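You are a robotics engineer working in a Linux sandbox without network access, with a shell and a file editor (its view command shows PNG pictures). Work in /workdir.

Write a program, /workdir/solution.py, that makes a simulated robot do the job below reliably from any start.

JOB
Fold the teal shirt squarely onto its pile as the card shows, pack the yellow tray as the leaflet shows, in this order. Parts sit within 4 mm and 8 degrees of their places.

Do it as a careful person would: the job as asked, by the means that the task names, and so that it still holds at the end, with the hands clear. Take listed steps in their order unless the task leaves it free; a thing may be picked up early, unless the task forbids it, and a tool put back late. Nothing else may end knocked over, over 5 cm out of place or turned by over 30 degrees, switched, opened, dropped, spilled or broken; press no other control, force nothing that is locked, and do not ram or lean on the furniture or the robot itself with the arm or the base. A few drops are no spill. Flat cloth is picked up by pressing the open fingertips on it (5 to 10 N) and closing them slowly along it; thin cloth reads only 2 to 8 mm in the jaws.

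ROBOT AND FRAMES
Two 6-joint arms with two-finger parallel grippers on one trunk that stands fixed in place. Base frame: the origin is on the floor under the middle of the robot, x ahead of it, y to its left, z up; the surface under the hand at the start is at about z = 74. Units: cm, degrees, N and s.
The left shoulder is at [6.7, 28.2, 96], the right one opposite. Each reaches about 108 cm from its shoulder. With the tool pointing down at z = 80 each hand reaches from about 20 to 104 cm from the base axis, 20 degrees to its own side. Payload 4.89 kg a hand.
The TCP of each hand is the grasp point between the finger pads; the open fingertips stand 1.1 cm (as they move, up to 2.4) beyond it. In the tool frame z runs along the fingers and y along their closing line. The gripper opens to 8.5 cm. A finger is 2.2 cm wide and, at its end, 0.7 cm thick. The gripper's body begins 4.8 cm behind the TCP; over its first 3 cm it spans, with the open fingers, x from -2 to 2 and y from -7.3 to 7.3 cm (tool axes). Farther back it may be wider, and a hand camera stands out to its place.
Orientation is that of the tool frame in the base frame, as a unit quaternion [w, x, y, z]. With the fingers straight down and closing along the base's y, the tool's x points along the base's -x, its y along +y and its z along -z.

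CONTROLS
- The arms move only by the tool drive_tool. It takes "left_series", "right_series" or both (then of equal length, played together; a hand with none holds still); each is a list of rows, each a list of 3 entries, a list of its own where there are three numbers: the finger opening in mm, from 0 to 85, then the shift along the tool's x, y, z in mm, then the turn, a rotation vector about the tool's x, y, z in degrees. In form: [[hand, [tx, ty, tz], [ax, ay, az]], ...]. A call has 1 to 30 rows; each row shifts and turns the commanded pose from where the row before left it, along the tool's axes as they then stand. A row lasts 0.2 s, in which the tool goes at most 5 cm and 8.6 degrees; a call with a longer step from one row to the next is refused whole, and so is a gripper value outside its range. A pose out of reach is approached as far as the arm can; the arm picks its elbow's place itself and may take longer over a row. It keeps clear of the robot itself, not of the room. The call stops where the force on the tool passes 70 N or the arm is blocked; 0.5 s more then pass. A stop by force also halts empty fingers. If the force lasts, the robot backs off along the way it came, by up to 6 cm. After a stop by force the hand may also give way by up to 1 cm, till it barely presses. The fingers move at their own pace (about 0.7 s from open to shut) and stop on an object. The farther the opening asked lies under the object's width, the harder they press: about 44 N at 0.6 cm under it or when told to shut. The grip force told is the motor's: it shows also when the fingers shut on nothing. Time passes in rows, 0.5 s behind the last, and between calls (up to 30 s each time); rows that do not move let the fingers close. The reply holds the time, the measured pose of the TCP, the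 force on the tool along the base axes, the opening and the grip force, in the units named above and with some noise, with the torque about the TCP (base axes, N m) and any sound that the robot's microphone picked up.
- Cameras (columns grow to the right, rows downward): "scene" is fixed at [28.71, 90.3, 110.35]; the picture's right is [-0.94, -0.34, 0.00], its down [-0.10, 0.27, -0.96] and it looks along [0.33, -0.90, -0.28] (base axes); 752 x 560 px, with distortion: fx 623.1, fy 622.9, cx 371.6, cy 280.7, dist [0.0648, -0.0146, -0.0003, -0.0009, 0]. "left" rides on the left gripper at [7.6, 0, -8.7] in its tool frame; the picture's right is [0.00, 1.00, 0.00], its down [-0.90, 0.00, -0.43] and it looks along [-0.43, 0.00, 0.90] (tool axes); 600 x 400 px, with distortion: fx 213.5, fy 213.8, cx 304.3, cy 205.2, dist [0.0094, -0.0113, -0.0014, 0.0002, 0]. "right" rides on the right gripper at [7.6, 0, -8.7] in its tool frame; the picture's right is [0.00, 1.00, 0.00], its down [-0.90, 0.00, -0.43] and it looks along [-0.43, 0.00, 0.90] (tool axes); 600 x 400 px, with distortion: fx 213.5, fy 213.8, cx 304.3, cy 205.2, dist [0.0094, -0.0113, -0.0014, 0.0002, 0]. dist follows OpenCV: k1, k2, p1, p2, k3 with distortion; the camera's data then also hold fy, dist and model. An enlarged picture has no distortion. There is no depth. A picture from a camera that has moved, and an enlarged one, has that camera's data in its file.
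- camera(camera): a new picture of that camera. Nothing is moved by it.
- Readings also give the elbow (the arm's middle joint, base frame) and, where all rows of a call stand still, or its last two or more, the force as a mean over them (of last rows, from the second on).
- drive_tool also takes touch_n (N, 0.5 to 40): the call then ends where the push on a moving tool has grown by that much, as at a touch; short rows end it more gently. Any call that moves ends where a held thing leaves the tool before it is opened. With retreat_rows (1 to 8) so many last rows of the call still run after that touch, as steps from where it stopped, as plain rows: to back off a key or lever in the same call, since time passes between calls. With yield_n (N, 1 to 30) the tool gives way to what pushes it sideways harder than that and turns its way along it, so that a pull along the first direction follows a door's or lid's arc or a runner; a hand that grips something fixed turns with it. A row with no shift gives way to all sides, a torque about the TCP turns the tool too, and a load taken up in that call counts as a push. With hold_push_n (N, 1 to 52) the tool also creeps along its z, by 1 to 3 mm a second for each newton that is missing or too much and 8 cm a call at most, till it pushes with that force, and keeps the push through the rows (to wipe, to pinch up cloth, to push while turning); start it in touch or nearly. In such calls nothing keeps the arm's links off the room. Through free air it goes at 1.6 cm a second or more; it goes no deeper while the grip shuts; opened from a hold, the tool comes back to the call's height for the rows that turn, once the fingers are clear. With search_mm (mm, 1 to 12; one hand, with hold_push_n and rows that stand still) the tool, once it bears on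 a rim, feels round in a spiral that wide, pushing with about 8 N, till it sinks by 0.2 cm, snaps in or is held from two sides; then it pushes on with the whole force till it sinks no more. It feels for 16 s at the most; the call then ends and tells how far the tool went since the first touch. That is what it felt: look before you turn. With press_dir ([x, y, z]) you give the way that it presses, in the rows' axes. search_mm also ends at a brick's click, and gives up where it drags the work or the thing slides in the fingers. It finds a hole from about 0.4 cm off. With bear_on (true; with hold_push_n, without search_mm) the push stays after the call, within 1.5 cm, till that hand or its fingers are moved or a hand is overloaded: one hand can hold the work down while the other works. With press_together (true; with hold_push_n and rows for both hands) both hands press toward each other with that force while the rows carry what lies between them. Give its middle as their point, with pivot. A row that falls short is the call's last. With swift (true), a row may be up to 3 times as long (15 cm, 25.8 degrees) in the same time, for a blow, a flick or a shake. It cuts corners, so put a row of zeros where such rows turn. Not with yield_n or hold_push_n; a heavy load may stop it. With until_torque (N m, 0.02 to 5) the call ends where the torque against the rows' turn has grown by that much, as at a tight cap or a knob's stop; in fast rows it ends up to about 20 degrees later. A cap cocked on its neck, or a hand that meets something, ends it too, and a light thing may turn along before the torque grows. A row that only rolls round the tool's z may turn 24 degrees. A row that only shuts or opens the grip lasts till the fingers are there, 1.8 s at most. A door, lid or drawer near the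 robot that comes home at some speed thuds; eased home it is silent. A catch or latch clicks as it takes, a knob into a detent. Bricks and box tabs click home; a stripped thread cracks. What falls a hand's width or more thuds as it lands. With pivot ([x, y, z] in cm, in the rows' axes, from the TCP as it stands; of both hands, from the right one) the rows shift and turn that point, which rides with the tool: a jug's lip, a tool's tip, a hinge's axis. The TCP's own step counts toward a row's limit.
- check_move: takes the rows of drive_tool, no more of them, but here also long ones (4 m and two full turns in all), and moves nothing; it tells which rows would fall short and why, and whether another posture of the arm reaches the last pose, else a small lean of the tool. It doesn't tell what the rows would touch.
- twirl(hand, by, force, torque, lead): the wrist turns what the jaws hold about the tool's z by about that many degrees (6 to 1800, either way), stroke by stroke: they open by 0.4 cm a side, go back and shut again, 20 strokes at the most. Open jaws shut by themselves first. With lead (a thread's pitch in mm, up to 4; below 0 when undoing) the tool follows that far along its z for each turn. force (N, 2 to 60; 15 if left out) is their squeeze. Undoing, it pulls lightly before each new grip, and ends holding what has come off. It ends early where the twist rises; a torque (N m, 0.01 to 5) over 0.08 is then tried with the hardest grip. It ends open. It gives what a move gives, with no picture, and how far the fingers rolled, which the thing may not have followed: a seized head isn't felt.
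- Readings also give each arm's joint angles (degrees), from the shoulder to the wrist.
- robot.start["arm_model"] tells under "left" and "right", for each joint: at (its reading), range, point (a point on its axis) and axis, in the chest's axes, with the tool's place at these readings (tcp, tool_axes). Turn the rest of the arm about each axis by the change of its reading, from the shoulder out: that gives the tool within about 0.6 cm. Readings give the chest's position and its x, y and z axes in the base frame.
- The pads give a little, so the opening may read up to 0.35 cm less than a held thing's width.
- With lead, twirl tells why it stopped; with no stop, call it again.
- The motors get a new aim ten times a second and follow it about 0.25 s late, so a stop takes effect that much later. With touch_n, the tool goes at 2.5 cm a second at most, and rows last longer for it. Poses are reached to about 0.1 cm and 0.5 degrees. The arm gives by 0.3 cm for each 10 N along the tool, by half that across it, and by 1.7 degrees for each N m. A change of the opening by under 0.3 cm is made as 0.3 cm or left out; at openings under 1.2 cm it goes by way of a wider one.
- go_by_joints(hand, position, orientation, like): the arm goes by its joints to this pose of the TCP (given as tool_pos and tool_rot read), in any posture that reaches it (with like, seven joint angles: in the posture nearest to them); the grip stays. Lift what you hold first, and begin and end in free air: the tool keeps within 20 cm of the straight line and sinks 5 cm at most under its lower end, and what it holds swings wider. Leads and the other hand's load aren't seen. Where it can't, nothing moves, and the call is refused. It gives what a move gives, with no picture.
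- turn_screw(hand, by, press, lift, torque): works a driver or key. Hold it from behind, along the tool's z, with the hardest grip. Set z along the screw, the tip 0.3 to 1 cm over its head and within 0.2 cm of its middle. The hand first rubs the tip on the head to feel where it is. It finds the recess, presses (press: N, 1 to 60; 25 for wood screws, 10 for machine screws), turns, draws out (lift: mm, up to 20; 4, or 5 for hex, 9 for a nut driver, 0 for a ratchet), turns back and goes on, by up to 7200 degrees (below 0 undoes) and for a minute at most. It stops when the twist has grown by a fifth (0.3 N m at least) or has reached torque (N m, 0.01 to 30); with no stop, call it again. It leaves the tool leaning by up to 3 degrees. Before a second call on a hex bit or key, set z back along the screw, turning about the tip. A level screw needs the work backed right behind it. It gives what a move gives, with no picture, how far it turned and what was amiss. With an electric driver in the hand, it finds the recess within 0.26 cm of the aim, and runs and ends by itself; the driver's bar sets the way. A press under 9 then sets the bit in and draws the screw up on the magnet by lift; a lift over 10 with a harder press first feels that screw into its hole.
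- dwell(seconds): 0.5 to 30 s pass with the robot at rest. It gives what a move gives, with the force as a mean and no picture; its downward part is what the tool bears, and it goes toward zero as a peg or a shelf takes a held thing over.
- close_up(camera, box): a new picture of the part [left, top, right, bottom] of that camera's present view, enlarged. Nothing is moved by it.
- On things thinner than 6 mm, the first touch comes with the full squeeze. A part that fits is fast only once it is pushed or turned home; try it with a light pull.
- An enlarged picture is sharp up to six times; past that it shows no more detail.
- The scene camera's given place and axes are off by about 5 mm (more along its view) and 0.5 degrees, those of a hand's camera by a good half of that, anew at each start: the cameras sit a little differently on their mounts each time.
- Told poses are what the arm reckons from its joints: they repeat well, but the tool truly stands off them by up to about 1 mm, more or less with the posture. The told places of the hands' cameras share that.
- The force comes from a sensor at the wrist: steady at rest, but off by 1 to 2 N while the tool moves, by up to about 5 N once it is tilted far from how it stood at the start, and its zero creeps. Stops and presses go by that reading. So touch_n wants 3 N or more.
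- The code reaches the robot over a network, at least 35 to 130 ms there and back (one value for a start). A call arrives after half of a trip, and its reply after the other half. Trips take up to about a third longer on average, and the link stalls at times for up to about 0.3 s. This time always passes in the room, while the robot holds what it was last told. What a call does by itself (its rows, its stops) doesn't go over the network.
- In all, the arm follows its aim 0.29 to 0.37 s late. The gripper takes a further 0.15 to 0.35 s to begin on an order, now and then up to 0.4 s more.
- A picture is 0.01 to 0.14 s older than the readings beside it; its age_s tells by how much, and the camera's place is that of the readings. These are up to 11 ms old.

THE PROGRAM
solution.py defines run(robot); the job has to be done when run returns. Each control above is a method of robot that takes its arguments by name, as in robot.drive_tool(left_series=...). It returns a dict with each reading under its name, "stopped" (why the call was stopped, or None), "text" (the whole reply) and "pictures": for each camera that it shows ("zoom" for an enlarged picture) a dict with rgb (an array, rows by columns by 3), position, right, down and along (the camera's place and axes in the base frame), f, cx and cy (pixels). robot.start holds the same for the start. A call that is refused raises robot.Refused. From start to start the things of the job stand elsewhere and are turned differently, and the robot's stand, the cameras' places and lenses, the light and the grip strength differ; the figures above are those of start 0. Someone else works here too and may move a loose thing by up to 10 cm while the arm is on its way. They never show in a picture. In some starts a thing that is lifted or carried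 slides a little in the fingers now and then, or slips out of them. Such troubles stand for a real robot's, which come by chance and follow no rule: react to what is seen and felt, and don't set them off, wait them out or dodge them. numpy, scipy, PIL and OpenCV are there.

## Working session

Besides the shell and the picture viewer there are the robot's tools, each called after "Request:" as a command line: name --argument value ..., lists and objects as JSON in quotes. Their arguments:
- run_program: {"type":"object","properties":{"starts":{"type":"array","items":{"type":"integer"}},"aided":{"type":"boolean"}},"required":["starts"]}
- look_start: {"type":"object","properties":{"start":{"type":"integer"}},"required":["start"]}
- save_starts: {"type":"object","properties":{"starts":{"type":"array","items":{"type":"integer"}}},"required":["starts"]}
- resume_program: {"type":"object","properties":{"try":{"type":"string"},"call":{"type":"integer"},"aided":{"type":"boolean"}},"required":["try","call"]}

Start 0 reads:
time_s: 0.0
left_tool_pos: [57.77, 31.17, 102.76]
left_tool_rot: [0.001, 0.001, 1.0, 0.001]
left_force: [0.0, 0.0, 0.0]
left_wrist_torque: [0.0, 0.0, 0.0]
left_opening: 8.53
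left_finger_force: 0.0
left_joint angles: [-2.9, 4.9, 0.0, 102.0, 107.0, 90.1, -2.9]
left_elbow: [9.68, 41.5, 138.31]
right_tool_pos: [53.48, -16.79, 100.21]
right_tool_rot: [0.0, 0.001, 1.0, 0.0]
right_force: [0.0, 0.0, 0.0]
right_wrist_torque: [0.0, 0.0, 0.0]
right_opening: 8.53
right_finger_force: 0.0
right_joint angles: [13.5, 7.3, 0.0, 103.3, 110.5, 90.0, 13.6]
right_elbow: [11.0, -40.1, 138.2]
chest position: [-0.01, -0.01, 96.01]
chest axes: [[1.0, -0.0004, 0.0], [0.0004, 1.0, 0.0], [0.0, 0.0, 1.0]]
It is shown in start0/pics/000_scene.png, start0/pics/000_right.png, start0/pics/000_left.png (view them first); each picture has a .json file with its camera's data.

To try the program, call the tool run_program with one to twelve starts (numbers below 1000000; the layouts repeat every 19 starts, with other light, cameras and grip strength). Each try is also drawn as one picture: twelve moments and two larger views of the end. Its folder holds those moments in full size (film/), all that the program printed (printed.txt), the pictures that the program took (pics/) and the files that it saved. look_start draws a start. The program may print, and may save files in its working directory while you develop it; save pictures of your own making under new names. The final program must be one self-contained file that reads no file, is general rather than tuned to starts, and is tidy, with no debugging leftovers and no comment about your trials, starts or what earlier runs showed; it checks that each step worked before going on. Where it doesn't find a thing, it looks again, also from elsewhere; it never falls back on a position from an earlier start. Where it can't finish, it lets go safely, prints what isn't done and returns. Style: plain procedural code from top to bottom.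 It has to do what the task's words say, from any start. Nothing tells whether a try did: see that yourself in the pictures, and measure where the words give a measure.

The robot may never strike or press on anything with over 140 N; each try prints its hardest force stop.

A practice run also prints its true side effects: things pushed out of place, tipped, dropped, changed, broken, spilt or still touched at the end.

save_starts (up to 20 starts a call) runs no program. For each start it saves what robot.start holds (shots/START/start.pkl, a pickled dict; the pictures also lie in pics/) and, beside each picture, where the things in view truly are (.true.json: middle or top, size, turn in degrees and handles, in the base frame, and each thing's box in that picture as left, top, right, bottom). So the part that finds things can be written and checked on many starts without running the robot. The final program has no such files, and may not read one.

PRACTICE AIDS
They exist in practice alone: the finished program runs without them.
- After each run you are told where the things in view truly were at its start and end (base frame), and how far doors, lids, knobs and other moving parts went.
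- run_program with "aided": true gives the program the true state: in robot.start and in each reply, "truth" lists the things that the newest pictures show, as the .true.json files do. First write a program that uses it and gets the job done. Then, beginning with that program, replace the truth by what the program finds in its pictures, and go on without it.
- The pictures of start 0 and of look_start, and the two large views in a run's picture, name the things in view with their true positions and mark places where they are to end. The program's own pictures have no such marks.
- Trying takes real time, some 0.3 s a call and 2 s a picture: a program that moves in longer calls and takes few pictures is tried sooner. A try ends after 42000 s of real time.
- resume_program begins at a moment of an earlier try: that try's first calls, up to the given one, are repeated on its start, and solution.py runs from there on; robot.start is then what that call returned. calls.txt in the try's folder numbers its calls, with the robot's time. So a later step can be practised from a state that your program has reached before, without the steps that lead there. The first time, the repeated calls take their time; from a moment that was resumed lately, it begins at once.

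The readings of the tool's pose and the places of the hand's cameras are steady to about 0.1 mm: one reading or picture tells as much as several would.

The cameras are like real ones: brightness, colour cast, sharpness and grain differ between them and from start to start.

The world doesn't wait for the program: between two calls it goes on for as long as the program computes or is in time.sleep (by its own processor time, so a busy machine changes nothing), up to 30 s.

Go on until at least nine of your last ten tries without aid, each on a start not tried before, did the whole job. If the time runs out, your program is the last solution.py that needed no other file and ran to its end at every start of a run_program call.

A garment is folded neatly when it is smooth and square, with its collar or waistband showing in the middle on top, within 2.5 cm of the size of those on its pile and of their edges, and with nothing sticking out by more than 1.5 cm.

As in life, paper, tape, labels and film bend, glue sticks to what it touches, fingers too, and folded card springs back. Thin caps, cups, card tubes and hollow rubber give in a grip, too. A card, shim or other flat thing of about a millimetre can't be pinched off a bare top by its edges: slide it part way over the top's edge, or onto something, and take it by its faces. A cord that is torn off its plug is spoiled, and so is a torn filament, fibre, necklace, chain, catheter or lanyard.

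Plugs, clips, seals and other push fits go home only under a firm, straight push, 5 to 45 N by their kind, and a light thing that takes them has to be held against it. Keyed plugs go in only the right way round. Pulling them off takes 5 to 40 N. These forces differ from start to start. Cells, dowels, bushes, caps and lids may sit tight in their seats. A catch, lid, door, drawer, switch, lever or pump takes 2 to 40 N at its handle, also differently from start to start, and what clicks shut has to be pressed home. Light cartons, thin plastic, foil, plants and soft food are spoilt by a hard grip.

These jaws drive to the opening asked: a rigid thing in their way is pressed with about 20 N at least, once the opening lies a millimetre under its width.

```bash
cd /workdir; ls -laR . | head -50; cat start0/pics/*.json; nproc; free -g; python3 -c "import cv2, scipy, numpy; print(cv2.__version__, scipy.__version__, numpy.__version__)"; pip list 2>/dev/null
```

```text
.:
total 16
drwxr-xr-x  4 agent agent 4096 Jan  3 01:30 .
drwxr-xr-x 22 root  root  4096 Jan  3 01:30 ..
drwxr-xr-x  2 agent agent 4096 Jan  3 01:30 pics
drwxr-xr-x  3 agent agent 4096 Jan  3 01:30 start0

./pics:
total 8
drwxr-xr-x 2 agent agent 4096 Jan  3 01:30 .
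drwxr-xr-x 4 agent agent 4096 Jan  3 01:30 ..

./start0:
total 12
drwxr-xr-x 3 agent agent 4096 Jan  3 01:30 .
drwxr-xr-x 4 agent agent 4096 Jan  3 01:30 ..
drwxr-xr-x 2 agent agent 4096 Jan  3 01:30 pics

./start0/pics:
total 1256
drwxr-xr-x 2 agent agent   4096 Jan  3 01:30 .
drwxr-xr-x 3 agent agent   4096 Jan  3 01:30 ..
-rw-r--r-- 1 agent agent    273 Jan  1  1970 000_left.json
-rw-r--r-- 1 agent agent 362340 Jan  1  1970 000_left.png
-rw-r--r-- 1 agent agent    275 Jan  1  1970 000_right.json
-rw-r--r-- 1 agent agent 349209 Jan  1  1970 000_right.png
-rw-r--r-- 1 agent agent    275 Jan  1  1970 000_scene.json
-rw-r--r-- 1 agent agent 547994 Jan  1  1970 000_scene.png
{"position": [50.15, 31.13, 111.43], "right": [0.0014, 1.0, 0.0006], "down": [0.9015, -0.0015, 0.4328], "along": [0.4328, -0.0001, -0.9015], "f": 213.5, "cx": 304.3, "cy": 205.2, "fy": 213.8, "dist": [0.0094, -0.0113, -0.0014, 0.0002, 0], "model": "radial", "age_s": 0.031}{"position": [45.85, -16.74, 108.99], "right": [0.0008, 1.0, -0.0006], "down": [0.9026, -0.0005, 0.4305], "along": [0.4305, -0.0009, -0.9026], "f": 213.5, "cx": 304.3, "cy": 205.2, "fy": 213.8, "dist": [0.0094, -0.0113, -0.0014, 0.0002, 0], "model": "radial", "age_s": 0.045}{"position": [28.71, 90.3, 110.35], "right": [-0.9396, -0.3421, 0.0], "down": [-0.0969, 0.266, -0.9591], "along": [0.3282, -0.9012, -0.2831], "f": 623.1, "cx": 371.6, "cy": 280.7, "fy": 622.9, "dist": [0.0648, -0.0146, -0.0003, -0.0009, 0], "model": "radial", "age_s": 0.079}2
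               total        used        free      shared  buff/cache   available
Mem:               3           0           3           0           0           3
Swap:              0           0           0
4.12.0 1.16.1 2.3.5
```

View /workdir/start0/pics/000_scene.png

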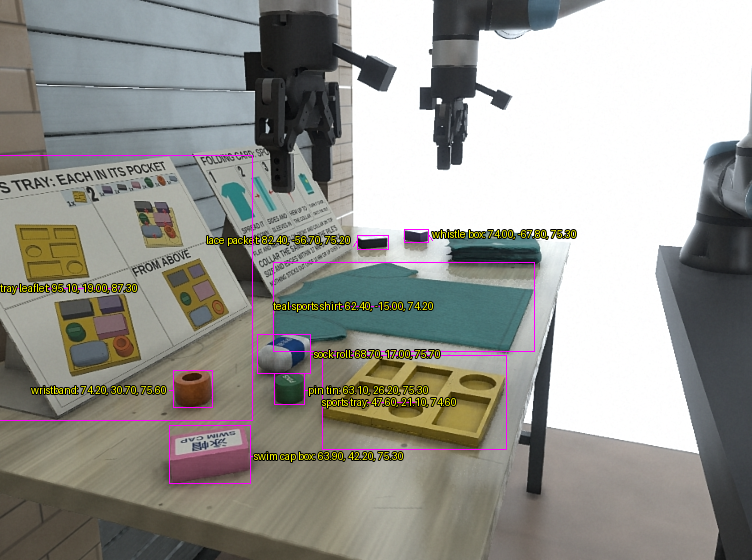

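View /workdir/start0/pics/000_left.png

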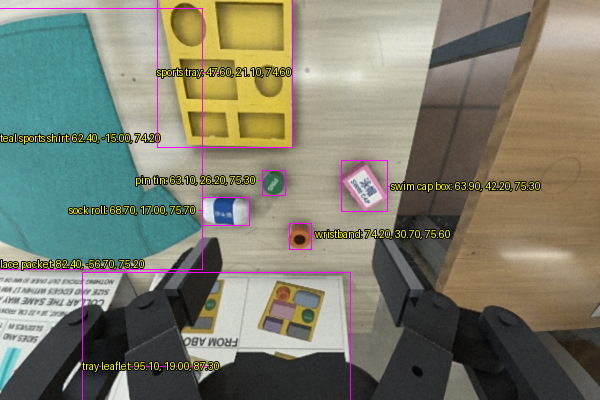

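View /workdir/start0/pics/000_right.png

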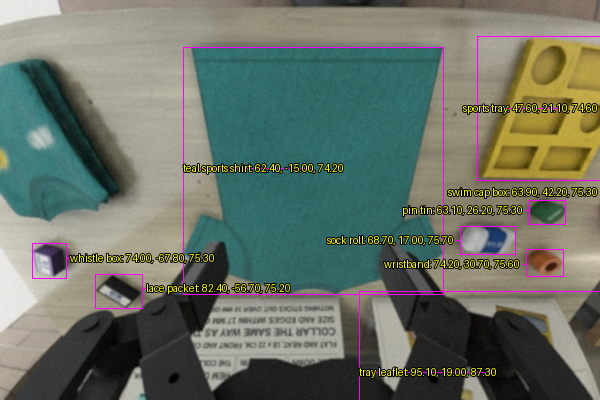

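Request:
save_starts --starts '[0,1,2,3,4,5,6,7,8,9,10,11,12,13,14,15,16,17,18]'

```text
shots/0: start.pkl, pics/000_scene.true.json, pics/000_right.true.json, pics/000_left.true.json
shots/1: start.pkl, pics/000_scene.true.json, pics/000_right.true.json, pics/000_left.true.json
shots/2: start.pkl, pics/000_scene.true.json, pics/000_right.true.json, pics/000_left.true.json
shots/3: start.pkl, pics/000_scene.true.json, pics/000_right.true.json, pics/000_left.true.json
shots/4: start.pkl, pics/000_scene.true.json, pics/000_right.true.json, pics/000_left.true.json
shots/5: start.pkl, pics/000_scene.true.json, pics/000_right.true.json, pics/000_left.true.json
shots/6: start.pkl, pics/000_scene.true.json, pics/000_right.true.json, pics/000_left.true.json
shots/7: start.pkl, pics/000_scene.true.json, pics/000_right.true.json, pics/000_left.true.json
shots/8: start.pkl, pics/000_scene.true.json, pics/000_right.true.json, pics/000_left.true.json
shots/9: start.pkl, pics/000_scene.true.json, pics/000_right.true.json, pics/000_left.true.json
shots/10: start.pkl, pics/000_scene.true.json, pics/000_right.true.json, pics/000_left.true.json
shots/11: start.pkl, pics/000_scene.true.json, pics/000_right.true.json, pics/000_left.true.json
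shots/12: start.pkl, pics/000_scene.true.json, pics/000_right.true.json, pics/000_left.true.json
shots/13: start.pkl, pics/000_scene.true.json, pics/000_right.true.json, pics/000_left.true.json
shots/14: start.pkl, pics/000_scene.true.json, pics/000_right.true.json, pics/000_left.true.json
shots/15: start.pkl, pics/000_scene.true.json, pics/000_right.true.json, pics/000_left.true.json
shots/16: start.pkl, pics/000_scene.true.json, pics/000_right.true.json, pics/000_left.true.json
shots/17: start.pkl, pics/000_scene.true.json, pics/000_right.true.json, pics/000_left.true.json
shots/18: start.pkl, pics/000_scene.true.json, pics/000_right.true.json, pics/000_left.true.json
```

```bash
cd /workdir; ls -R shots | head -30; ls pics | head; cat shots/0/*.true.json shots/0/*/*.true.json
```

```text
shots:
0
1
10
11
12
13
14
15
16
17
18
2
3
4
5
6
7
8
9

shots/0:
pics
start.pkl

shots/0/pics:
000_left.json
000_left.png
000_left.true.json
000_right.json
{"time_s": 0.0, "things": [{"name": "teal sports shirt", "centre": [62.4, -15.0, 74.2], "corners": [[39.2, -31.7, 74.2], [73.9, -40.3, 74.3], [73.9, 10.2, 74.3], [39.3, 1.6, 74.2]], "top_z": 74.8, "own_corners": [[39.2, -31.7, 74.2], [39.3, 1.6, 74.2], [73.9, 10.2, 74.3], [73.9, -40.3, 74.3]], "lies_open": 1.0, "neck": [82.7, -15.0, 74.2], "box": [-45, 8, 202, 269]}, {"name": "sports tray", "centre": [47.6, 21.1, 74.6], "size": [17.0, 18.6, 1.3], "yaw": -91.0, "tilt": 0, "foot_top_z": [74.0, 75.3], "box": [157, -6, 292, 147]}, {"name": "sock roll", "centre": [68.7, 17.0, 75.7], "size": [8.2, 4.6, 3.4], "yaw": 85.0, "tilt": 0, "foot_top_z": [74.0, 77.4], "box": [202, 197, 249, 225]}, {"name": "wristband", "centre": [74.2, 30.7, 75.6], "size": [4.4, 4.4, 3.2], "yaw": 71.0, "tilt": 0, "foot_top_z": [74.0, 77.2], "box": [289, 223, 311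, 249]}, {"name": "pin tin", "centre": [63.1, 26.2, 75.3], "size": [3.8, 3.8, 2.6], "yaw": -34.0, "tilt": 0, "foot_top_z": [74.0, 76.6], "box": [262, 170, 285, 195]}, {"name": "swim cap box", "centre": [63.9, 42.2, 75.3], "size": [7.5, 4.8, 2.6], "yaw": 37.0, "tilt": 0, "foot_top_z": [74.0, 76.6], "box": [341, 160, 387, 211]}, {"name": "lace packet", "centre": [82.4, -56.7, 75.2], "size": [7.0, 3.6, 2.4], "yaw": 41.0, "tilt": 0, "foot_top_z": [74.0, 76.4], "box": [-46, 255, -39, 271]}, {"name": "whistle box", "centre": [74.0, -67.8, 75.3], "size": [5.6, 3.4, 2.6], "yaw": -21.0, "tilt": 0, "foot_top_z": [74.0, 76.6]}, {"name": "tray leaflet", "centre": [95.1, 19.0, 87.3], "size": [42.0, 19.3, 26.5], "yaw": -91.0, "tilt": 0, "foot_top_z": [74.0, 100.5], "box": [82, 272, 350, 458]}]}{"time_s": 0.0, "things": [{"name": "teal sports shirt", "centre": [62.4, -15.0, 74.2], "corners": [[39.2, -31.7, 74.2], [73.9, -40.3, 74.3], [73.9, 10.2, 74.3], [39.3, 1.6, 74.2]], "top_z": 74.8, "own_corners": [[39.2, -31.7, 74.2], [39.3, 1.6, 74.2], [73.9, 10.2, 74.3], [73.9, -40.3, 74.3]], "lies_open": 1.0, "neck": [82.7, -15.0, 74.2], "box": [183, 47, 443, 294]}, {"name": "sports tray", "centre": [47.6, 21.1, 74.6], "size": [17.0, 18.6, 1.3], "yaw": -91.0, "tilt": 0, "foot_top_z": [74.0, 75.3], "box": [477, 36, 646, 180]}, {"name": "sock roll", "centre": [68.7, 17.0, 75.7], "size": [8.2, 4.6, 3.4], "yaw": 85.0, "tilt": 0, "foot_top_z": [74.0, 77.4], "box": [460, 226, 515, 254]}, {"name": "wristband", "centre": [74.2, 30.7, 75.6], "size": [4.4, 4.4, 3.2], "yaw": 71.0, "tilt": 0, "foot_top_z": [74.0, 77.2], "box": [526, 249, 563, 276]}, {"name": "pin tin", "centre": [63.1, 26.2, 75.3], "size": [3.8, 3.8, 2.6], "yaw": -34.0, "tilt": 0, "foot_top_z": [74.0, 76.6], "box": [529, 200, 565, 224]},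 {"name": "swim cap box", "centre": [63.9, 42.2, 75.3], "size": [7.5, 4.8, 2.6], "yaw": 37.0, "tilt": 0, "foot_top_z": [74.0, 76.6], "box": [601, 190, 641, 239]}, {"name": "lace packet", "centre": [82.4, -56.7, 75.2], "size": [7.0, 3.6, 2.4], "yaw": 41.0, "tilt": 0, "foot_top_z": [74.0, 76.4], "box": [95, 274, 142, 308]}, {"name": "whistle box", "centre": [74.0, -67.8, 75.3], "size": [5.6, 3.4, 2.6], "yaw": -21.0, "tilt": 0, "foot_top_z": [74.0, 76.6], "box": [32, 243, 66, 278]}, {"name": "tray leaflet", "centre": [95.1, 19.0, 87.3], "size": [42.0, 19.3, 26.5], "yaw": -91.0, "tilt": 0, "foot_top_z": [74.0, 100.5], "box": [359, 291, 629, 458]}]}{"time_s": 0.0, "things": [{"name": "teal sports shirt", "centre": [62.4, -15.0, 74.2], "corners": [[39.2, -31.7, 74.2], [73.9, -40.3, 74.3], [73.9, 10.2, 74.3], [39.3, 1.6, 74.2]], "top_z": 74.8, "own_corners": [[39.2, -31.7, 74.2], [39.3, 1.6, 74.2], [73.9, 10.2, 74.3], [73.9, -40.3, 74.3]], "lies_open": 1.0, "neck": [82.7, -15.0, 74.2], "box": [273, 262, 534, 351]}, {"name": "sports tray", "centre": [47.6, 21.1, 74.6], "size": [17.0, 18.6, 1.3], "yaw": -91.0, "tilt": 0, "foot_top_z": [74.0, 75.3], "box": [322, 355, 506, 449]}, {"name": "sock roll", "centre": [68.7, 17.0, 75.7], "size": [8.2, 4.6, 3.4], "yaw": 85.0, "tilt": 0, "foot_top_z": [74.0, 77.4], "box": [257, 334, 310, 373]}, {"name": "wristband", "centre": [74.2, 30.7, 75.6], "size": [4.4, 4.4, 3.2], "yaw": 71.0, "tilt": 0, "foot_top_z": [74.0, 77.2], "box": [173, 370, 212, 407]}, {"name": "pin tin", "centre": [63.1, 26.2, 75.3], "size": [3.8, 3.8, 2.6], "yaw": -34.0, "tilt": 0, "foot_top_z": [74.0, 76.6], "box": [274, 373, 304, 404]}, {"name": "swim cap box", "centre": [63.9, 42.2, 75.3], "size": [7.5, 4.8, 2.6], "yaw": 37.0, "tilt": 0, "foot_top_z": [74.0, 76.6], "box":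 [169, 425, 250, 483]}, {"name": "lace packet", "centre": [82.4, -56.7, 75.2], "size": [7.0, 3.6, 2.4], "yaw": 41.0, "tilt": 0, "foot_top_z": [74.0, 76.4], "box": [357, 235, 388, 249]}, {"name": "whistle box", "centre": [74.0, -67.8, 75.3], "size": [5.6, 3.4, 2.6], "yaw": -21.0, "tilt": 0, "foot_top_z": [74.0, 76.6], "box": [404, 229, 428, 242]}, {"name": "tray leaflet", "centre": [95.1, 19.0, 87.3], "size": [42.0, 19.3, 26.5], "yaw": -91.0, "tilt": 0, "foot_top_z": [74.0, 100.5], "box": [-15, 155, 252, 420]}]}cat: 'shots/0/*.true.json': No such file or directory
```

```bash
cd /workdir; mkdir -p tmp; python3 -c "
import pickle, json, cv2, numpy as np
s=pickle.load(open('shots/0/start.pkl','rb'))
for k,v in s.items():
    if k=='pictures':
        for c,p in v.items(): print(c,{a:(b if a!='rgb' else b.shape) for a,b in p.items()})
    else: print(k,v)
for i in range(19):
    d={}
    for c in ['scene','left','right']:
        for t in json.load(open(f'shots/{i}/pics/000_{c}.true.json'))['things']: d[t['name']]=t
    s=pickle.load(open(f'shots/{i}/start.pkl','rb'))
    print('---',i, s['left_tool_pos'], s['right_tool_pos'], s['pictures']['scene']['position'], s['chest position'])
    for n,t in d.items():
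        print('  ',n,t['centre'],t.get('size'),t.get('yaw'),t.get('own_corners',''),t.get('neck',''))
"

```

```text
stopped None
text time_s: 0.0
left_tool_pos: [57.77, 31.17, 102.76]
left_tool_rot: [0.001, 0.001, 1.0, 0.001]
left_force: [0.0, 0.0, 0.0]
left_wrist_torque: [0.0, 0.0, 0.0]
left_opening: 8.53
left_finger_force: 0.0
left_joint angles: [-2.9, 4.9, 0.0, 102.0, 107.0, 90.1, -2.9]
left_elbow: [9.68, 41.5, 138.31]
right_tool_pos: [53.48, -16.79, 100.21]
right_tool_rot: [0.0, 0.001, 1.0, 0.0]
right_force: [0.0, 0.0, 0.0]
right_wrist_torque: [0.0, 0.0, 0.0]
right_opening: 8.53
right_finger_force: 0.0
right_joint angles: [13.5, 7.3, 0.0, 103.3, 110.5, 90.0, 13.6]
right_elbow: [11.0, -40.1, 138.2]
chest position: [-0.01, -0.01, 96.01]
chest axes: [[1.0, -0.0004, 0.0], [0.0004, 1.0, 0.0], [0.0, 0.0, 1.0]]
time_s 0.0
left_tool_pos [57.77, 31.17, 102.76]
left_tool_rot [0.001, 0.001, 1.0, 0.001]
left_force [0.0, 0.0, 0.0]
left_wrist_torque [0.0, 0.0, 0.0]
left_opening 8.53
left_finger_force 0.0
left_joint angles [-2.9, 4.9, 0.0, 102.0, 107.0, 90.1, -2.9]
left_elbow [9.68, 41.5, 138.31]
right_tool_pos [53.48, -16.79, 100.21]
right_tool_rot [0.0, 0.001, 1.0, 0.0]
right_force [0.0, 0.0, 0.0]
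right_wrist_torque [0.0, 0.0, 0.0]
right_opening 8.53
right_finger_force 0.0
right_joint angles [13.5, 7.3, 0.0, 103.3, 110.5, 90.0, 13.6]
right_elbow [11.0, -40.1, 138.2]
chest position [-0.01, -0.01, 96.01]
chest axes [[1.0, -0.0004, 0.0], [0.0004, 1.0, 0.0], [0.0, 0.0, 1.0]]
scene {'position': array([ 28.71,  90.3 , 110.35]), 'right': array([-0.9396, -0.3421,  0.    ]), 'down': array([-0.0969,  0.266 , -0.9591]), 'along': array([ 0.3282, -0.9012, -0.2831]), 'f': 623.1, 'cx': 371.6, 'cy': 280.7, 'fy': 622.9, 'dist': array([ 0.0648, -0.0146, -0.0003, -0.0009,  0.    ]), 'model': 'radial', 'age_s': 0.079, 'rgb': (560, 752, 3)}
right {'position': array([ 45.85, -16.74, 108.99]), 'right': array([ 8.e-04,  1.e+00, -6.e-04]), 'down': array([ 9.026e-01, -5.000e-04,  4.305e-01]), 'along': array([ 4.305e-01, -9.000e-04, -9.026e-01]), 'f': 213.5, 'cx': 304.3, 'cy': 205.2, 'fy': 213.8, 'dist': array([ 0.0094, -0.0113, -0.0014,  0.0002,  0.    ]), 'model': 'radial', 'age_s': 0.045, 'rgb': (400, 600, 3)}
left {'position': array([ 50.15,  31.13, 111.43]), 'right': array([1.4e-03, 1.0e+00, 6.0e-04]), 'down': array([ 0.9015, -0.0015,  0.4328]), 'along': array([ 4.328e-01, -1.000e-04, -9.015e-01]), 'f': 213.5, 'cx': 304.3, 'cy': 205.2, 'fy': 213.8, 'dist': array([ 0.0094, -0.0113, -0.0014,  0.0002,  0.    ]), 'model': 'radial', 'age_s': 0.031, 'rgb': (400, 600, 3)}
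arm_model {'left': {'at': [-2.85, 4.87, 0.0, 102.03, 107.02, 90.05, -2.94], 'range': [[-170.0, 170.0], [-95.0, 112.0], [0.0, 0.0], [2.0, 164.0], [-66.0, 273.0], [-170.0, 170.0], [-175.0, 175.0]], 'point': [[6.0, 42.0, 0.0], [6.69, 28.22, 0.0], [6.69, 28.22, 0.0], [9.64, 41.48, 42.35], [47.1, 43.35, 30.96], [47.73, 30.66, 30.96], [57.74, 31.17, 20.98]], 'axis': [[0.0, 0.0, -1.0], [-0.0498, 0.9988, 0.0], [0.0, 0.0, 0.0], [-0.0498, 0.9988, 0.0], [0.0498, -0.9988, 0.0], [0.9988, 0.0498, 0.0021], [-0.0021, -0.001, 1.0]], 'slides': [False, False, False, False, False, False, False], 'tcp': [57.77, 31.19, 6.77], 'tool_axes': [[-1.0, 0.0015, -0.0021], [0.0015, 1.0, 0.001], [0.0021, 0.001, -1.0]]}, 'right': {'at': [13.53, 7.27, 0.0, 103.26, 110.5, 89.99, 13.58], 'range': [[-170.0, 170.0], [-95.0, 112.0], [0.0, 0.0], [2.0, 164.0], [-66.0, 273.0], [-170.0, 170.0], [-175.0, 175.0]], 'point': [[6.0, -42.0, 0.0], [2.77, -28.58, 0.0], [2.77, -28.58, 0.0], [11.06, -40.06, 42.16], [46.76, -31.47, 28.41], [43.78, -19.12, 28.41], [53.5, -16.78, 18.41]], 'axis': [[0.0, 0.0, 1.0], [-0.234, 0.9722, 0.0], [0.0, 0.0, 0.0], [-0.234, 0.9722, 0.0], [0.234, -0.9722, 0.0], [-0.9722, -0.234, 0.0005], [-0.0006, 0.0001, -1.0]], 'slides': [False, False, False, False, False, False, False], 'tcp': [53.49, -16.78, 4.2], 'tool_axes': [[-1.0, 0.0009, 0.0006], [0.0009, 1.0, 0.0001], [-0.0006, 0.0001, -1.0]]}}
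--- 0 [57.77, 31.17, 102.76] [53.48, -16.79, 100.21] [ 28.71  90.3  110.35] [-0.01, -0.01, 96.01]
   teal sports shirt [62.4, -15.0, 74.2] None None [[39.2, -31.7, 74.2], [39.3, 1.6, 74.2], [73.9, 10.2, 74.3], [73.9, -40.3, 74.3]] [82.7, -15.0, 74.2]
   sports tray [47.6, 21.1, 74.6] [17.0, 18.6, 1.3] -91.0  
   sock roll [68.7, 17.0, 75.7] [8.2, 4.6, 3.4] 85.0  
   wristband [74.2, 30.7, 75.6] [4.4, 4.4, 3.2] 71.0  
   pin tin [63.1, 26.2, 75.3] [3.8, 3.8, 2.6] -34.0  
   swim cap box [63.9, 42.2, 75.3] [7.5, 4.8, 2.6] 37.0  
   lace packet [82.4, -56.7, 75.2] [7.0, 3.6, 2.4] 41.0  
   whistle box [74.0, -67.8, 75.3] [5.6, 3.4, 2.6] -21.0  
   tray leaflet [95.1, 19.0, 87.3] [42.0, 19.3, 26.5] -91.0  
--- 1 [53.41, 27.1, 104.02] [64.23, -24.89, 103.95] [  24.71 -101.96  107.21] [0.0, -0.01, 96.01]
   teal sports shirt [77.4, -10.0, 74.2] None None [[54.2, -26.7, 74.2], [54.3, 6.6, 74.2], [88.9, 15.2, 74.3], [88.9, -35.3, 74.3]] [97.7, -10.0, 74.2]
   sports tray [60.8, 18.5, 74.6] [17.0, 18.6, 1.3] 177.0  
   sock roll [78.6, 25.8, 75.7] [8.2, 4.6, 3.4] 139.0  
   wristband [93.9, 32.2, 75.6] [4.4, 4.4, 3.2] 142.0  
   pin tin [93.0, 18.5, 75.3] [3.8, 3.8, 2.6] 49.0  
   swim cap box [72.1, 36.7, 75.3] [7.5, 4.8, 2.6] -55.0  
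   lace packet [86.5, -55.6, 75.2] [7.0, 3.6, 2.4] -51.0  
   whistle box [89.7, -39.7, 75.3] [5.6, 3.4, 2.6] 68.0  
   folded sports shirt [66.8, -51.0, 75.0] [18.9, 22.9, 2.1] -97.0  
--- 2 [61.67, 50.24, 103.69] [59.37, -5.89, 103.55] [ 12.2   83.87 126.1 ] [-0.01, 0.0, 96.0]
   teal sports shirt [77.4, 0.0, 74.2] None None [[54.2, -16.7, 74.2], [54.3, 16.6, 74.2], [88.9, 25.2, 74.3], [88.9, -25.3, 74.3]] [97.7, 0.0, 74.2]
   sports tray [61.9, 47.6, 74.6] [17.0, 18.6, 1.3] -10.0  
   sock roll [78.1, 49.6, 75.7] [8.2, 4.6, 3.4] 24.0  
   wristband [91.3, 46.7, 75.6] [4.4, 4.4, 3.2] 16.0  
   pin tin [74.9, 32.5, 75.3] [3.8, 3.8, 2.6] -3.0  
   swim cap box [88.4, 34.5, 75.3] [7.5, 4.8, 2.6] -14.0  
   lace packet [87.7, -32.0, 75.2] [7.0, 3.6, 2.4] 57.0  
   whistle box [83.9, -41.2, 75.3] [5.6, 3.4, 2.6] -115.0  
--- 3 [62.54, 49.01, 107.05] [55.98, -0.98, 97.89] [ 11.6  97.2 117.3] [-0.01, -0.02, 96.0]
   teal sports shirt [67.4, 5.0, 74.2] None None [[44.3, -11.7, 74.2], [44.3, 21.6, 74.2], [78.9, 30.2, 74.3], [78.9, -20.2, 74.3]] [87.7, 5.0, 74.2]
   sports tray [56.1, 39.2, 74.6] [17.0, 18.6, 1.3] 25.0  
   sock roll [73.9, 37.7, 75.7] [8.2, 4.6, 3.4] 88.0  
   wristband [75.2, 49.0, 75.6] [4.4, 4.4, 3.2] 49.0  
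   pin tin [73.2, 60.9, 75.3] [3.8, 3.8, 2.6] -150.0  
   swim cap box [82.6, 36.4, 75.3] [7.5, 4.8, 2.6] 150.0  
   lace packet [82.6, -42.4, 75.2] [7.0, 3.6, 2.4] 26.0  
   whistle box [83.1, -29.8, 75.3] [5.6, 3.4, 2.6] -91.0  
   folded sports shirt [60.9, -31.8, 75.0] [18.9, 22.9, 2.1] -87.0  
   tray leaflet [98.9, 44.3, 87.3] [42.0, 19.3, 26.5] -89.0  
--- 4 [58.86, 38.35, 105.81] [52.49, -19.56, 104.38] [  29.33 -106.27  125.18] [-0.0, -0.01, 96.01]
   teal sports shirt [77.4, -15.0, 74.2] None None [[54.2, -31.7, 74.2], [54.3, 1.6, 74.2], [88.9, 10.2, 74.3], [88.9, -40.3, 74.3]] [97.7, -15.0, 74.2]
   sports tray [66.7, 33.1, 74.6] [17.0, 18.6, 1.3] 151.0  
   sock roll [78.5, 14.3, 75.7] [8.2, 4.6, 3.4] -150.0  
   wristband [85.3, 36.4, 75.6] [4.4, 4.4, 3.2] 157.0  
   pin tin [61.5, 11.7, 75.3] [3.8, 3.8, 2.6] -104.0  
   swim cap box [88.3, 23.1, 75.3] [7.5, 4.8, 2.6] 15.0  
   lace packet [92.2, -67.6, 75.2] [7.0, 3.6, 2.4] 42.0  
   whistle box [87.9, -46.1, 75.3] [5.6, 3.4, 2.6] -138.0  
--- 5 [56.13, 32.72, 98.82] [72.93, -34.1, 98.34] [ 19.59 -82.97 114.14] [-0.0, 0.02, 96.0]
   teal sports shirt [82.4, -15.0, 74.2] None None [[59.2, -31.7, 74.2], [59.3, 1.6, 74.2], [93.9, 10.2, 74.3], [93.9, -40.3, 74.3]] [102.7, -15.0, 74.2]
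   sports tray [67.2, 20.6, 74.6] [17.0, 18.6, 1.3] -98.0  
   sock roll [83.8, 41.2, 75.7] [8.2, 4.6, 3.4] -29.0  
   wristband [95.2, 29.1, 75.6] [4.4, 4.4, 3.2] -161.0  
   pin tin [89.1, 14.2, 75.3] [3.8, 3.8, 2.6] 31.0  
   swim cap box [86.5, 24.7, 75.3] [7.5, 4.8, 2.6] -16.0  
   lace packet [94.3, -49.1, 75.2] [7.0, 3.6, 2.4] 137.0  
   whistle box [100.0, -40.6, 75.3] [5.6, 3.4, 2.6] -150.0  
   folded sports shirt [71.5, -51.8, 75.0] [18.9, 22.9, 2.1] -97.0  
   folding card [115.4, -29.0, 87.3] [42.0, 19.3, 26.5] -90.0  
--- 6 [58.75, 51.11, 101.49] [64.33, -8.76, 101.28] [-13.69 103.88 142.15] [0.0, 0.0, 95.99]
   teal sports shirt [77.4, 5.0, 74.2] None None [[54.2, -11.7, 74.2], [54.3, 21.6, 74.2], [88.9, 30.2, 74.3], [88.9, -20.3, 74.3]] [97.7, 5.0, 74.2]
   sports tray [65.2, 51.7, 74.6] [17.0, 18.6, 1.3] 103.0  
   sock roll [87.5, 37.8, 75.7] [8.2, 4.6, 3.4] -2.0  
   wristband [82.1, 53.6, 75.6] [4.4, 4.4, 3.2] 107.0  
   pin tin [58.2, 24.8, 75.3] [3.8, 3.8, 2.6] -48.0  
   swim cap box [92.1, 52.4, 75.3] [7.5, 4.8, 2.6] -91.0  
   lace packet [92.9, -23.8, 75.2] [7.0, 3.6, 2.4] -160.0  
   whistle box [87.4, -35.5, 75.3] [5.6, 3.4, 2.6] 149.0  
   folded sports shirt [68.9, -32.2, 75.0] [18.9, 22.9, 2.1] -96.0  
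--- 7 [53.73, 35.27, 108.16] [66.88, -25.41, 106.83] [  8.09 -97.44 113.32] [-0.02, -0.02, 96.0]
   teal sports shirt [67.4, -10.0, 74.2] None None [[44.2, -26.7, 74.2], [44.3, 6.6, 74.2], [78.9, 15.2, 74.3], [78.9, -35.3, 74.3]] [87.7, -10.0, 74.2]
   sports tray [52.3, 28.9, 74.6] [17.0, 18.6, 1.3] -99.0  
   sock roll [71.3, 17.6, 75.7] [8.2, 4.6, 3.4] 0.0  
   wristband [60.5, 44.2, 75.6] [4.4, 4.4, 3.2] 51.0  
   pin tin [81.8, 23.7, 75.3] [3.8, 3.8, 2.6] -10.0  
   swim cap box [77.0, 36.5, 75.3] [7.5, 4.8, 2.6] 3.0  
   lace packet [77.6, -40.5, 75.2] [7.0, 3.6, 2.4] 148.0  
   whistle box [77.5, -59.8, 75.3] [5.6, 3.4, 2.6] 43.0  
   folded sports shirt [56.1, -50.6, 75.0] [18.9, 22.9, 2.1] -98.0  
   folding card [100.4, -24.0, 87.3] [42.0, 19.3, 26.5] -90.0  
--- 8 [56.47, 36.66, 99.44] [63.16, -17.45, 102.67] [ 48.19  97.04 126.85] [-0.0, -0.01, 96.0]
   teal sports shirt [77.4, 0.0, 74.2] None None [[54.2, -16.7, 74.2], [54.3, 16.6, 74.2], [88.9, 25.2, 74.3], [88.9, -25.3, 74.3]] [97.7, 0.0, 74.2]
   sports tray [65.2, 41.7, 74.6] [17.0, 18.6, 1.3] -148.0  
   sock roll [93.6, 42.9, 75.7] [8.2, 4.6, 3.4] 3.0  
   wristband [93.9, 33.1, 75.6] [4.4, 4.4, 3.2] -157.0  
   pin tin [83.1, 49.4, 75.3] [3.8, 3.8, 2.6] -133.0  
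   swim cap box [86.1, 33.0, 75.3] [7.5, 4.8, 2.6] -102.0  
   lace packet [90.6, -42.0, 75.2] [7.0, 3.6, 2.4] -115.0  
   whistle box [92.4, -30.1, 75.3] [5.6, 3.4, 2.6] -153.0  
   folded sports shirt [67.7, -39.1, 75.0] [18.9, 22.9, 2.1] -90.0  
--- 9 [48.18, 36.6, 105.15] [55.12, -10.2, 105.69] [   3.04 -113.49  125.31] [0.0, 0.0, 96.0]
   teal sports shirt [75.2, -4.1, 74.2] None None [[52.7, -21.5, 74.2], [51.5, 11.7, 74.2], [85.7, 21.5, 74.4], [87.5, -28.9, 74.3]] [95.5, -3.4, 74.2]
   sports tray [67.2, 22.6, 74.6] [17.0, 18.6, 1.3] -84.0  
   sock roll [93.7, 26.3, 75.7] [8.2, 4.6, 3.4] -49.0  
   wristband [70.3, 49.6, 75.6] [4.4, 4.4, 3.2] -157.0  
   pin tin [79.0, 39.3, 75.3] [3.8, 3.8, 2.6] 170.0  
   swim cap box [83.4, 48.7, 75.3] [7.5, 4.8, 2.6] 52.0  
   lace packet [86.2, -49.4, 75.2] [7.0, 3.6, 2.4] -80.0  
   whistle box [98.9, -45.1, 75.3] [5.6, 3.4, 2.6] 170.0  
--- 10 [51.26, 34.57, 100.12] [60.59, -15.37, 99.3] [ 29.68 126.25 117.46] [0.01, -0.0, 95.99]
   teal sports shirt [82.4, -5.0, 74.2] None None [[59.2, -21.7, 74.2], [59.3, 11.6, 74.2], [93.9, 20.2, 74.3], [93.9, -30.3, 74.3]] [102.7, -5.0, 74.2]
   sports tray [68.6, 31.2, 74.6] [17.0, 18.6, 1.3] -100.0  
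   sock roll [83.7, 22.3, 75.7] [8.2, 4.6, 3.4] -83.0  
   wristband [95.9, 41.2, 75.6] [4.4, 4.4, 3.2] -166.0  
   pin tin [85.5, 45.3, 75.3] [3.8, 3.8, 2.6] -91.0  
   swim cap box [95.9, 30.7, 75.3] [7.5, 4.8, 2.6] -67.0  
   lace packet [98.0, -40.7, 75.2] [7.0, 3.6, 2.4] 120.0  
   whistle box [99.9, -55.8, 75.3] [5.6, 3.4, 2.6] -79.0  
   folded sports shirt [74.8, -43.6, 75.0] [18.9, 22.9, 2.1] -112.0  
--- 11 [34.84, 68.48, 104.51] [62.71, -6.05, 97.82] [  20.42 -122.85  131.07] [-0.03, -0.01, 95.99]
   teal sports shirt [75.2, 6.5, 74.2] None None [[52.2, -10.3, 74.2], [52.0, 23.0, 74.2], [86.5, 31.8, 74.3], [86.9, -18.7, 74.3]] [95.5, 6.6, 74.2]
   sports tray [68.6, 38.2, 74.6] [17.0, 18.6, 1.3] -99.0  
   sock roll [82.4, 61.1, 75.7] [8.2, 4.6, 3.4] -179.0  
   wristband [91.5, 48.1, 75.6] [4.4, 4.4, 3.2] -102.0  
   pin tin [71.4, 59.9, 75.3] [3.8, 3.8, 2.6] 84.0  
   swim cap box [88.4, 37.4, 75.3] [7.5, 4.8, 2.6] 81.0  
   lace packet [83.4, -32.4, 75.2] [7.0, 3.6, 2.4] -110.0  
   whistle box [86.0, -43.6, 75.3] [5.6, 3.4, 2.6] 72.0  
   folded sports shirt [65.3, -27.3, 75.0] [18.9, 22.9, 2.1] -94.0  
--- 12 [63.59, 47.75, 105.04] [55.33, -8.78, 107.69] [ 15.72  94.42 120.  ] [-0.01, -0.01, 96.01]
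   teal sports shirt [67.4, 0.0, 74.2] None None [[44.2, -16.7, 74.2], [44.3, 16.6, 74.2], [78.9, 25.2, 74.3], [78.9, -25.3, 74.3]] [87.7, 0.0, 74.2]
   sports tray [54.2, 35.5, 74.6] [17.0, 18.6, 1.3] -104.0  
   sock roll [69.5, 33.0, 75.7] [8.2, 4.6, 3.4] -87.0  
   wristband [76.2, 47.0, 75.6] [4.4, 4.4, 3.2] -166.0  
   pin tin [76.7, 39.0, 75.3] [3.8, 3.8, 2.6] 173.0  
   swim cap box [57.2, 56.2, 75.3] [7.5, 4.8, 2.6] 8.0  
   lace packet [83.7, -42.2, 75.2] [7.0, 3.6, 2.4] -150.0  
   whistle box [76.5, -54.4, 75.3] [5.6, 3.4, 2.6] -66.0  
   folded sports shirt [56.5, -36.4, 75.0] [18.9, 22.9, 2.1] -96.0  
   tray leaflet [99.8, 38.8, 87.3] [42.0, 19.3, 26.5] -91.0  
--- 13 [48.58, 47.25, 100.38] [56.07, -2.29, 100.31] [  14.12 -116.63  140.22] [-0.01, -0.0, 96.02]
   teal sports shirt [62.4, 0.0, 74.2] None None [[39.3, -16.7, 74.2], [39.3, 16.6, 74.2], [73.9, 25.2, 74.3], [73.9, -25.2, 74.3]] [82.7, 0.0, 74.2]
   sports tray [47.8, 47.7, 74.6] [17.0, 18.6, 1.3] 58.0  
   sock roll [62.4, 29.2, 75.7] [8.2, 4.6, 3.4] -65.0  
   wristband [73.1, 55.7, 75.6] [4.4, 4.4, 3.2] -174.0  
   pin tin [67.0, 41.6, 75.3] [3.8, 3.8, 2.6] 131.0  
   swim cap box [76.7, 36.3, 75.3] [7.5, 4.8, 2.6] 7.0  
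   lace packet [72.7, -31.3, 75.2] [7.0, 3.6, 2.4] 68.0  
   whistle box [83.0, -41.5, 75.3] [5.6, 3.4, 2.6] 21.0  
   folded sports shirt [53.6, -36.0, 75.0] [18.9, 22.9, 2.1] -70.0  
   folding card [95.4, -14.0, 87.3] [42.0, 19.3, 26.5] -90.0  
--- 14 [60.53, 41.01, 107.99] [55.22, -9.67, 106.63] [  1.55 -73.39 119.36] [-0.01, 0.01, 96.01]
   teal sports shirt [77.4, -5.0, 74.2] None None [[54.2, -21.7, 74.2], [54.3, 11.6, 74.2], [88.9, 20.2, 74.3], [88.9, -30.3, 74.3]] [97.7, -5.0, 74.2]
   sports tray [64.2, 35.9, 74.6] [17.0, 18.6, 1.3] -171.0  
   sock roll [83.8, 30.4, 75.7] [8.2, 4.6, 3.4] -63.0  
   wristband [93.4, 22.7, 75.6] [4.4, 4.4, 3.2] -56.0  
   pin tin [81.6, 40.9, 75.3] [3.8, 3.8, 2.6] -148.0  
   swim cap box [95.1, 36.9, 75.3] [7.5, 4.8, 2.6] 67.0  
   lace packet [84.7, -40.6, 75.2] [7.0, 3.6, 2.4] 115.0  
   whistle box [95.5, -46.6, 75.3] [5.6, 3.4, 2.6] 49.0  
   folded sports shirt [66.8, -41.0, 77.1] [18.9, 22.9, 2.1] -83.0  
--- 15 [50.85, 23.69, 105.74] [68.1, -28.34, 98.83] [  9.45  76.99 119.84] [-0.0, 0.0, 96.0]
   teal sports shirt [67.4, -10.0, 74.2] None None [[44.2, -26.7, 74.2], [44.3, 6.6, 74.2], [78.9, 15.2, 74.3], [78.9, -35.3, 74.3]] [87.7, -10.0, 74.2]
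   sports tray [57.8, 32.1, 74.6] [17.0, 18.6, 1.3] -100.0  
   sock roll [66.5, 15.3, 75.7] [8.2, 4.6, 3.4] 90.0  
   wristband [72.9, 30.9, 75.6] [4.4, 4.4, 3.2] -180.0  
   pin tin [76.5, 44.2, 75.3] [3.8, 3.8, 2.6] 89.0  
   swim cap box [82.9, 31.6, 75.3] [7.5, 4.8, 2.6] -63.0  
   lace packet [84.7, -45.3, 75.2] [7.0, 3.6, 2.4] 147.0  
   whistle box [83.6, -56.8, 75.3] [5.6, 3.4, 2.6] 22.0  
   folded sports shirt [59.3, -53.8, 75.0] [18.9, 22.9, 2.1] -97.0  
   folding card [100.6, -29.4, 87.3] [42.0, 19.3, 26.5] -90.0  
--- 16 [57.58, 32.9, 106.74] [63.07, -13.64, 106.8] [ 26.94 -99.64 126.2 ] [0.0, -0.0, 96.0]
   teal sports shirt [82.4, -5.0, 74.2] None None [[59.2, -21.7, 74.2], [59.3, 11.6, 74.2], [93.9, 20.2, 74.3], [93.9, -30.3, 74.3]] [102.7, -5.0, 74.2]
   sports tray [66.7, 33.1, 74.6] [17.0, 18.6, 1.3] -90.0  
   sock roll [96.5, 33.7, 75.7] [8.2, 4.6, 3.4] 55.0  
   wristband [95.2, 49.2, 75.6] [4.4, 4.4, 3.2] 178.0  
   pin tin [83.5, 40.1, 75.3] [3.8, 3.8, 2.6] -14.0  
   swim cap box [82.6, 29.5, 75.3] [7.5, 4.8, 2.6] -101.0  
   lace packet [86.0, -61.4, 75.2] [7.0, 3.6, 2.4] -60.0  
   whistle box [96.3, -46.0, 75.3] [5.6, 3.4, 2.6] -107.0  
   folded sports shirt [73.9, -40.6, 75.0] [18.9, 22.9, 2.1] -99.0  
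--- 17 [62.03, 34.85, 101.02] [58.91, -18.68, 99.5] [  6.32  71.29 127.22] [0.0, -0.01, 95.99]
   teal sports shirt [79.7, -9.3, 74.2] None None [[57.0, -26.5, 74.2], [56.2, 6.8, 74.2], [90.5, 16.2, 74.3], [91.8, -34.3, 74.3]] [100.0, -8.8, 74.2]
   sports tray [68.3, 40.0, 74.6] [17.0, 18.6, 1.3] 147.0  
   sock roll [77.5, 14.1, 75.7] [8.2, 4.6, 3.4] -70.0  
   wristband [88.2, 47.0, 75.6] [4.4, 4.4, 3.2] -159.0  
   pin tin [87.0, 36.9, 75.3] [3.8, 3.8, 2.6] -91.0  
   swim cap box [93.1, 23.7, 75.3] [7.5, 4.8, 2.6] -61.0  
   lace packet [103.9, -57.3, 75.2] [7.0, 3.6, 2.4] 37.0  
   whistle box [98.3, -43.3, 75.3] [5.6, 3.4, 2.6] -121.0  
   folded sports shirt [71.6, -51.4, 75.0] [18.9, 22.9, 2.1] -84.0  
--- 18 [63.08, 27.58, 102.36] [53.38, -17.1, 100.07] [ 22.2  -99.26 120.86] [0.0, -0.0, 96.01]
   teal sports shirt [72.4, -15.0, 74.2] None None [[49.2, -31.7, 74.2], [49.3, 1.6, 74.2], [83.9, 10.2, 74.3], [83.9, -40.3, 74.3]] [92.7, -15.0, 74.2]
   sports tray [62.5, 36.7, 74.6] [17.0, 18.6, 1.3] 9.0  
   sock roll [76.2, 15.7, 75.7] [8.2, 4.6, 3.4] -57.0  
   wristband [84.9, 26.2, 75.6] [4.4, 4.4, 3.2] -92.0  
   pin tin [84.5, 16.8, 75.3] [3.8, 3.8, 2.6] 148.0  
   swim cap box [86.9, 36.5, 75.3] [7.5, 4.8, 2.6] 57.0  
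   lace packet [85.9, -51.1, 75.2] [7.0, 3.6, 2.4] -74.0  
   whistle box [94.1, -59.5, 75.3] [5.6, 3.4, 2.6] -149.0  
   folded sports shirt [63.9, -53.7, 77.1] [18.9, 22.9, 2.1] -80.0  
```

```bash
cd /workdir; python3 -c "
import pickle, json, cv2, numpy as np
for g in range(0,19,4):
    rows=[]
    for i in range(g,min(g+4,19)):
        s=pickle.load(open(f'shots/{i}/start.pkl','rb'))
        ims=[cv2.resize(s['pictures'][c]['rgb'],None,fx=400/s['pictures'][c]['rgb'].shape[0],fy=400/s['pictures'][c]['rgb'].shape[0]) for c in ['scene','right','left']]
        r=np.hstack(ims); r=np.ascontiguousarray(r); cv2.putText(r,str(i),(10,30),0,1,(255,0,0),2)
        rows.append(r)
    w=max(r.shape[1] for r in rows)
    rows=[np.pad(r,((0,0),(0,w-r.shape[1]),(0,0))) for r in rows]
    cv2.imwrite(f'tmp/m{g}.png',np.vstack(rows)[:,:,::-1])
"
cat > solution.py <<'E'
def run(robot):
    r = robot.close_up(camera="scene", box=[0,140,260,430])
    r = robot.close_up(camera="scene", box=[180,130,370,310])
    print(r['text'])
E
```

```text
(no output)
```

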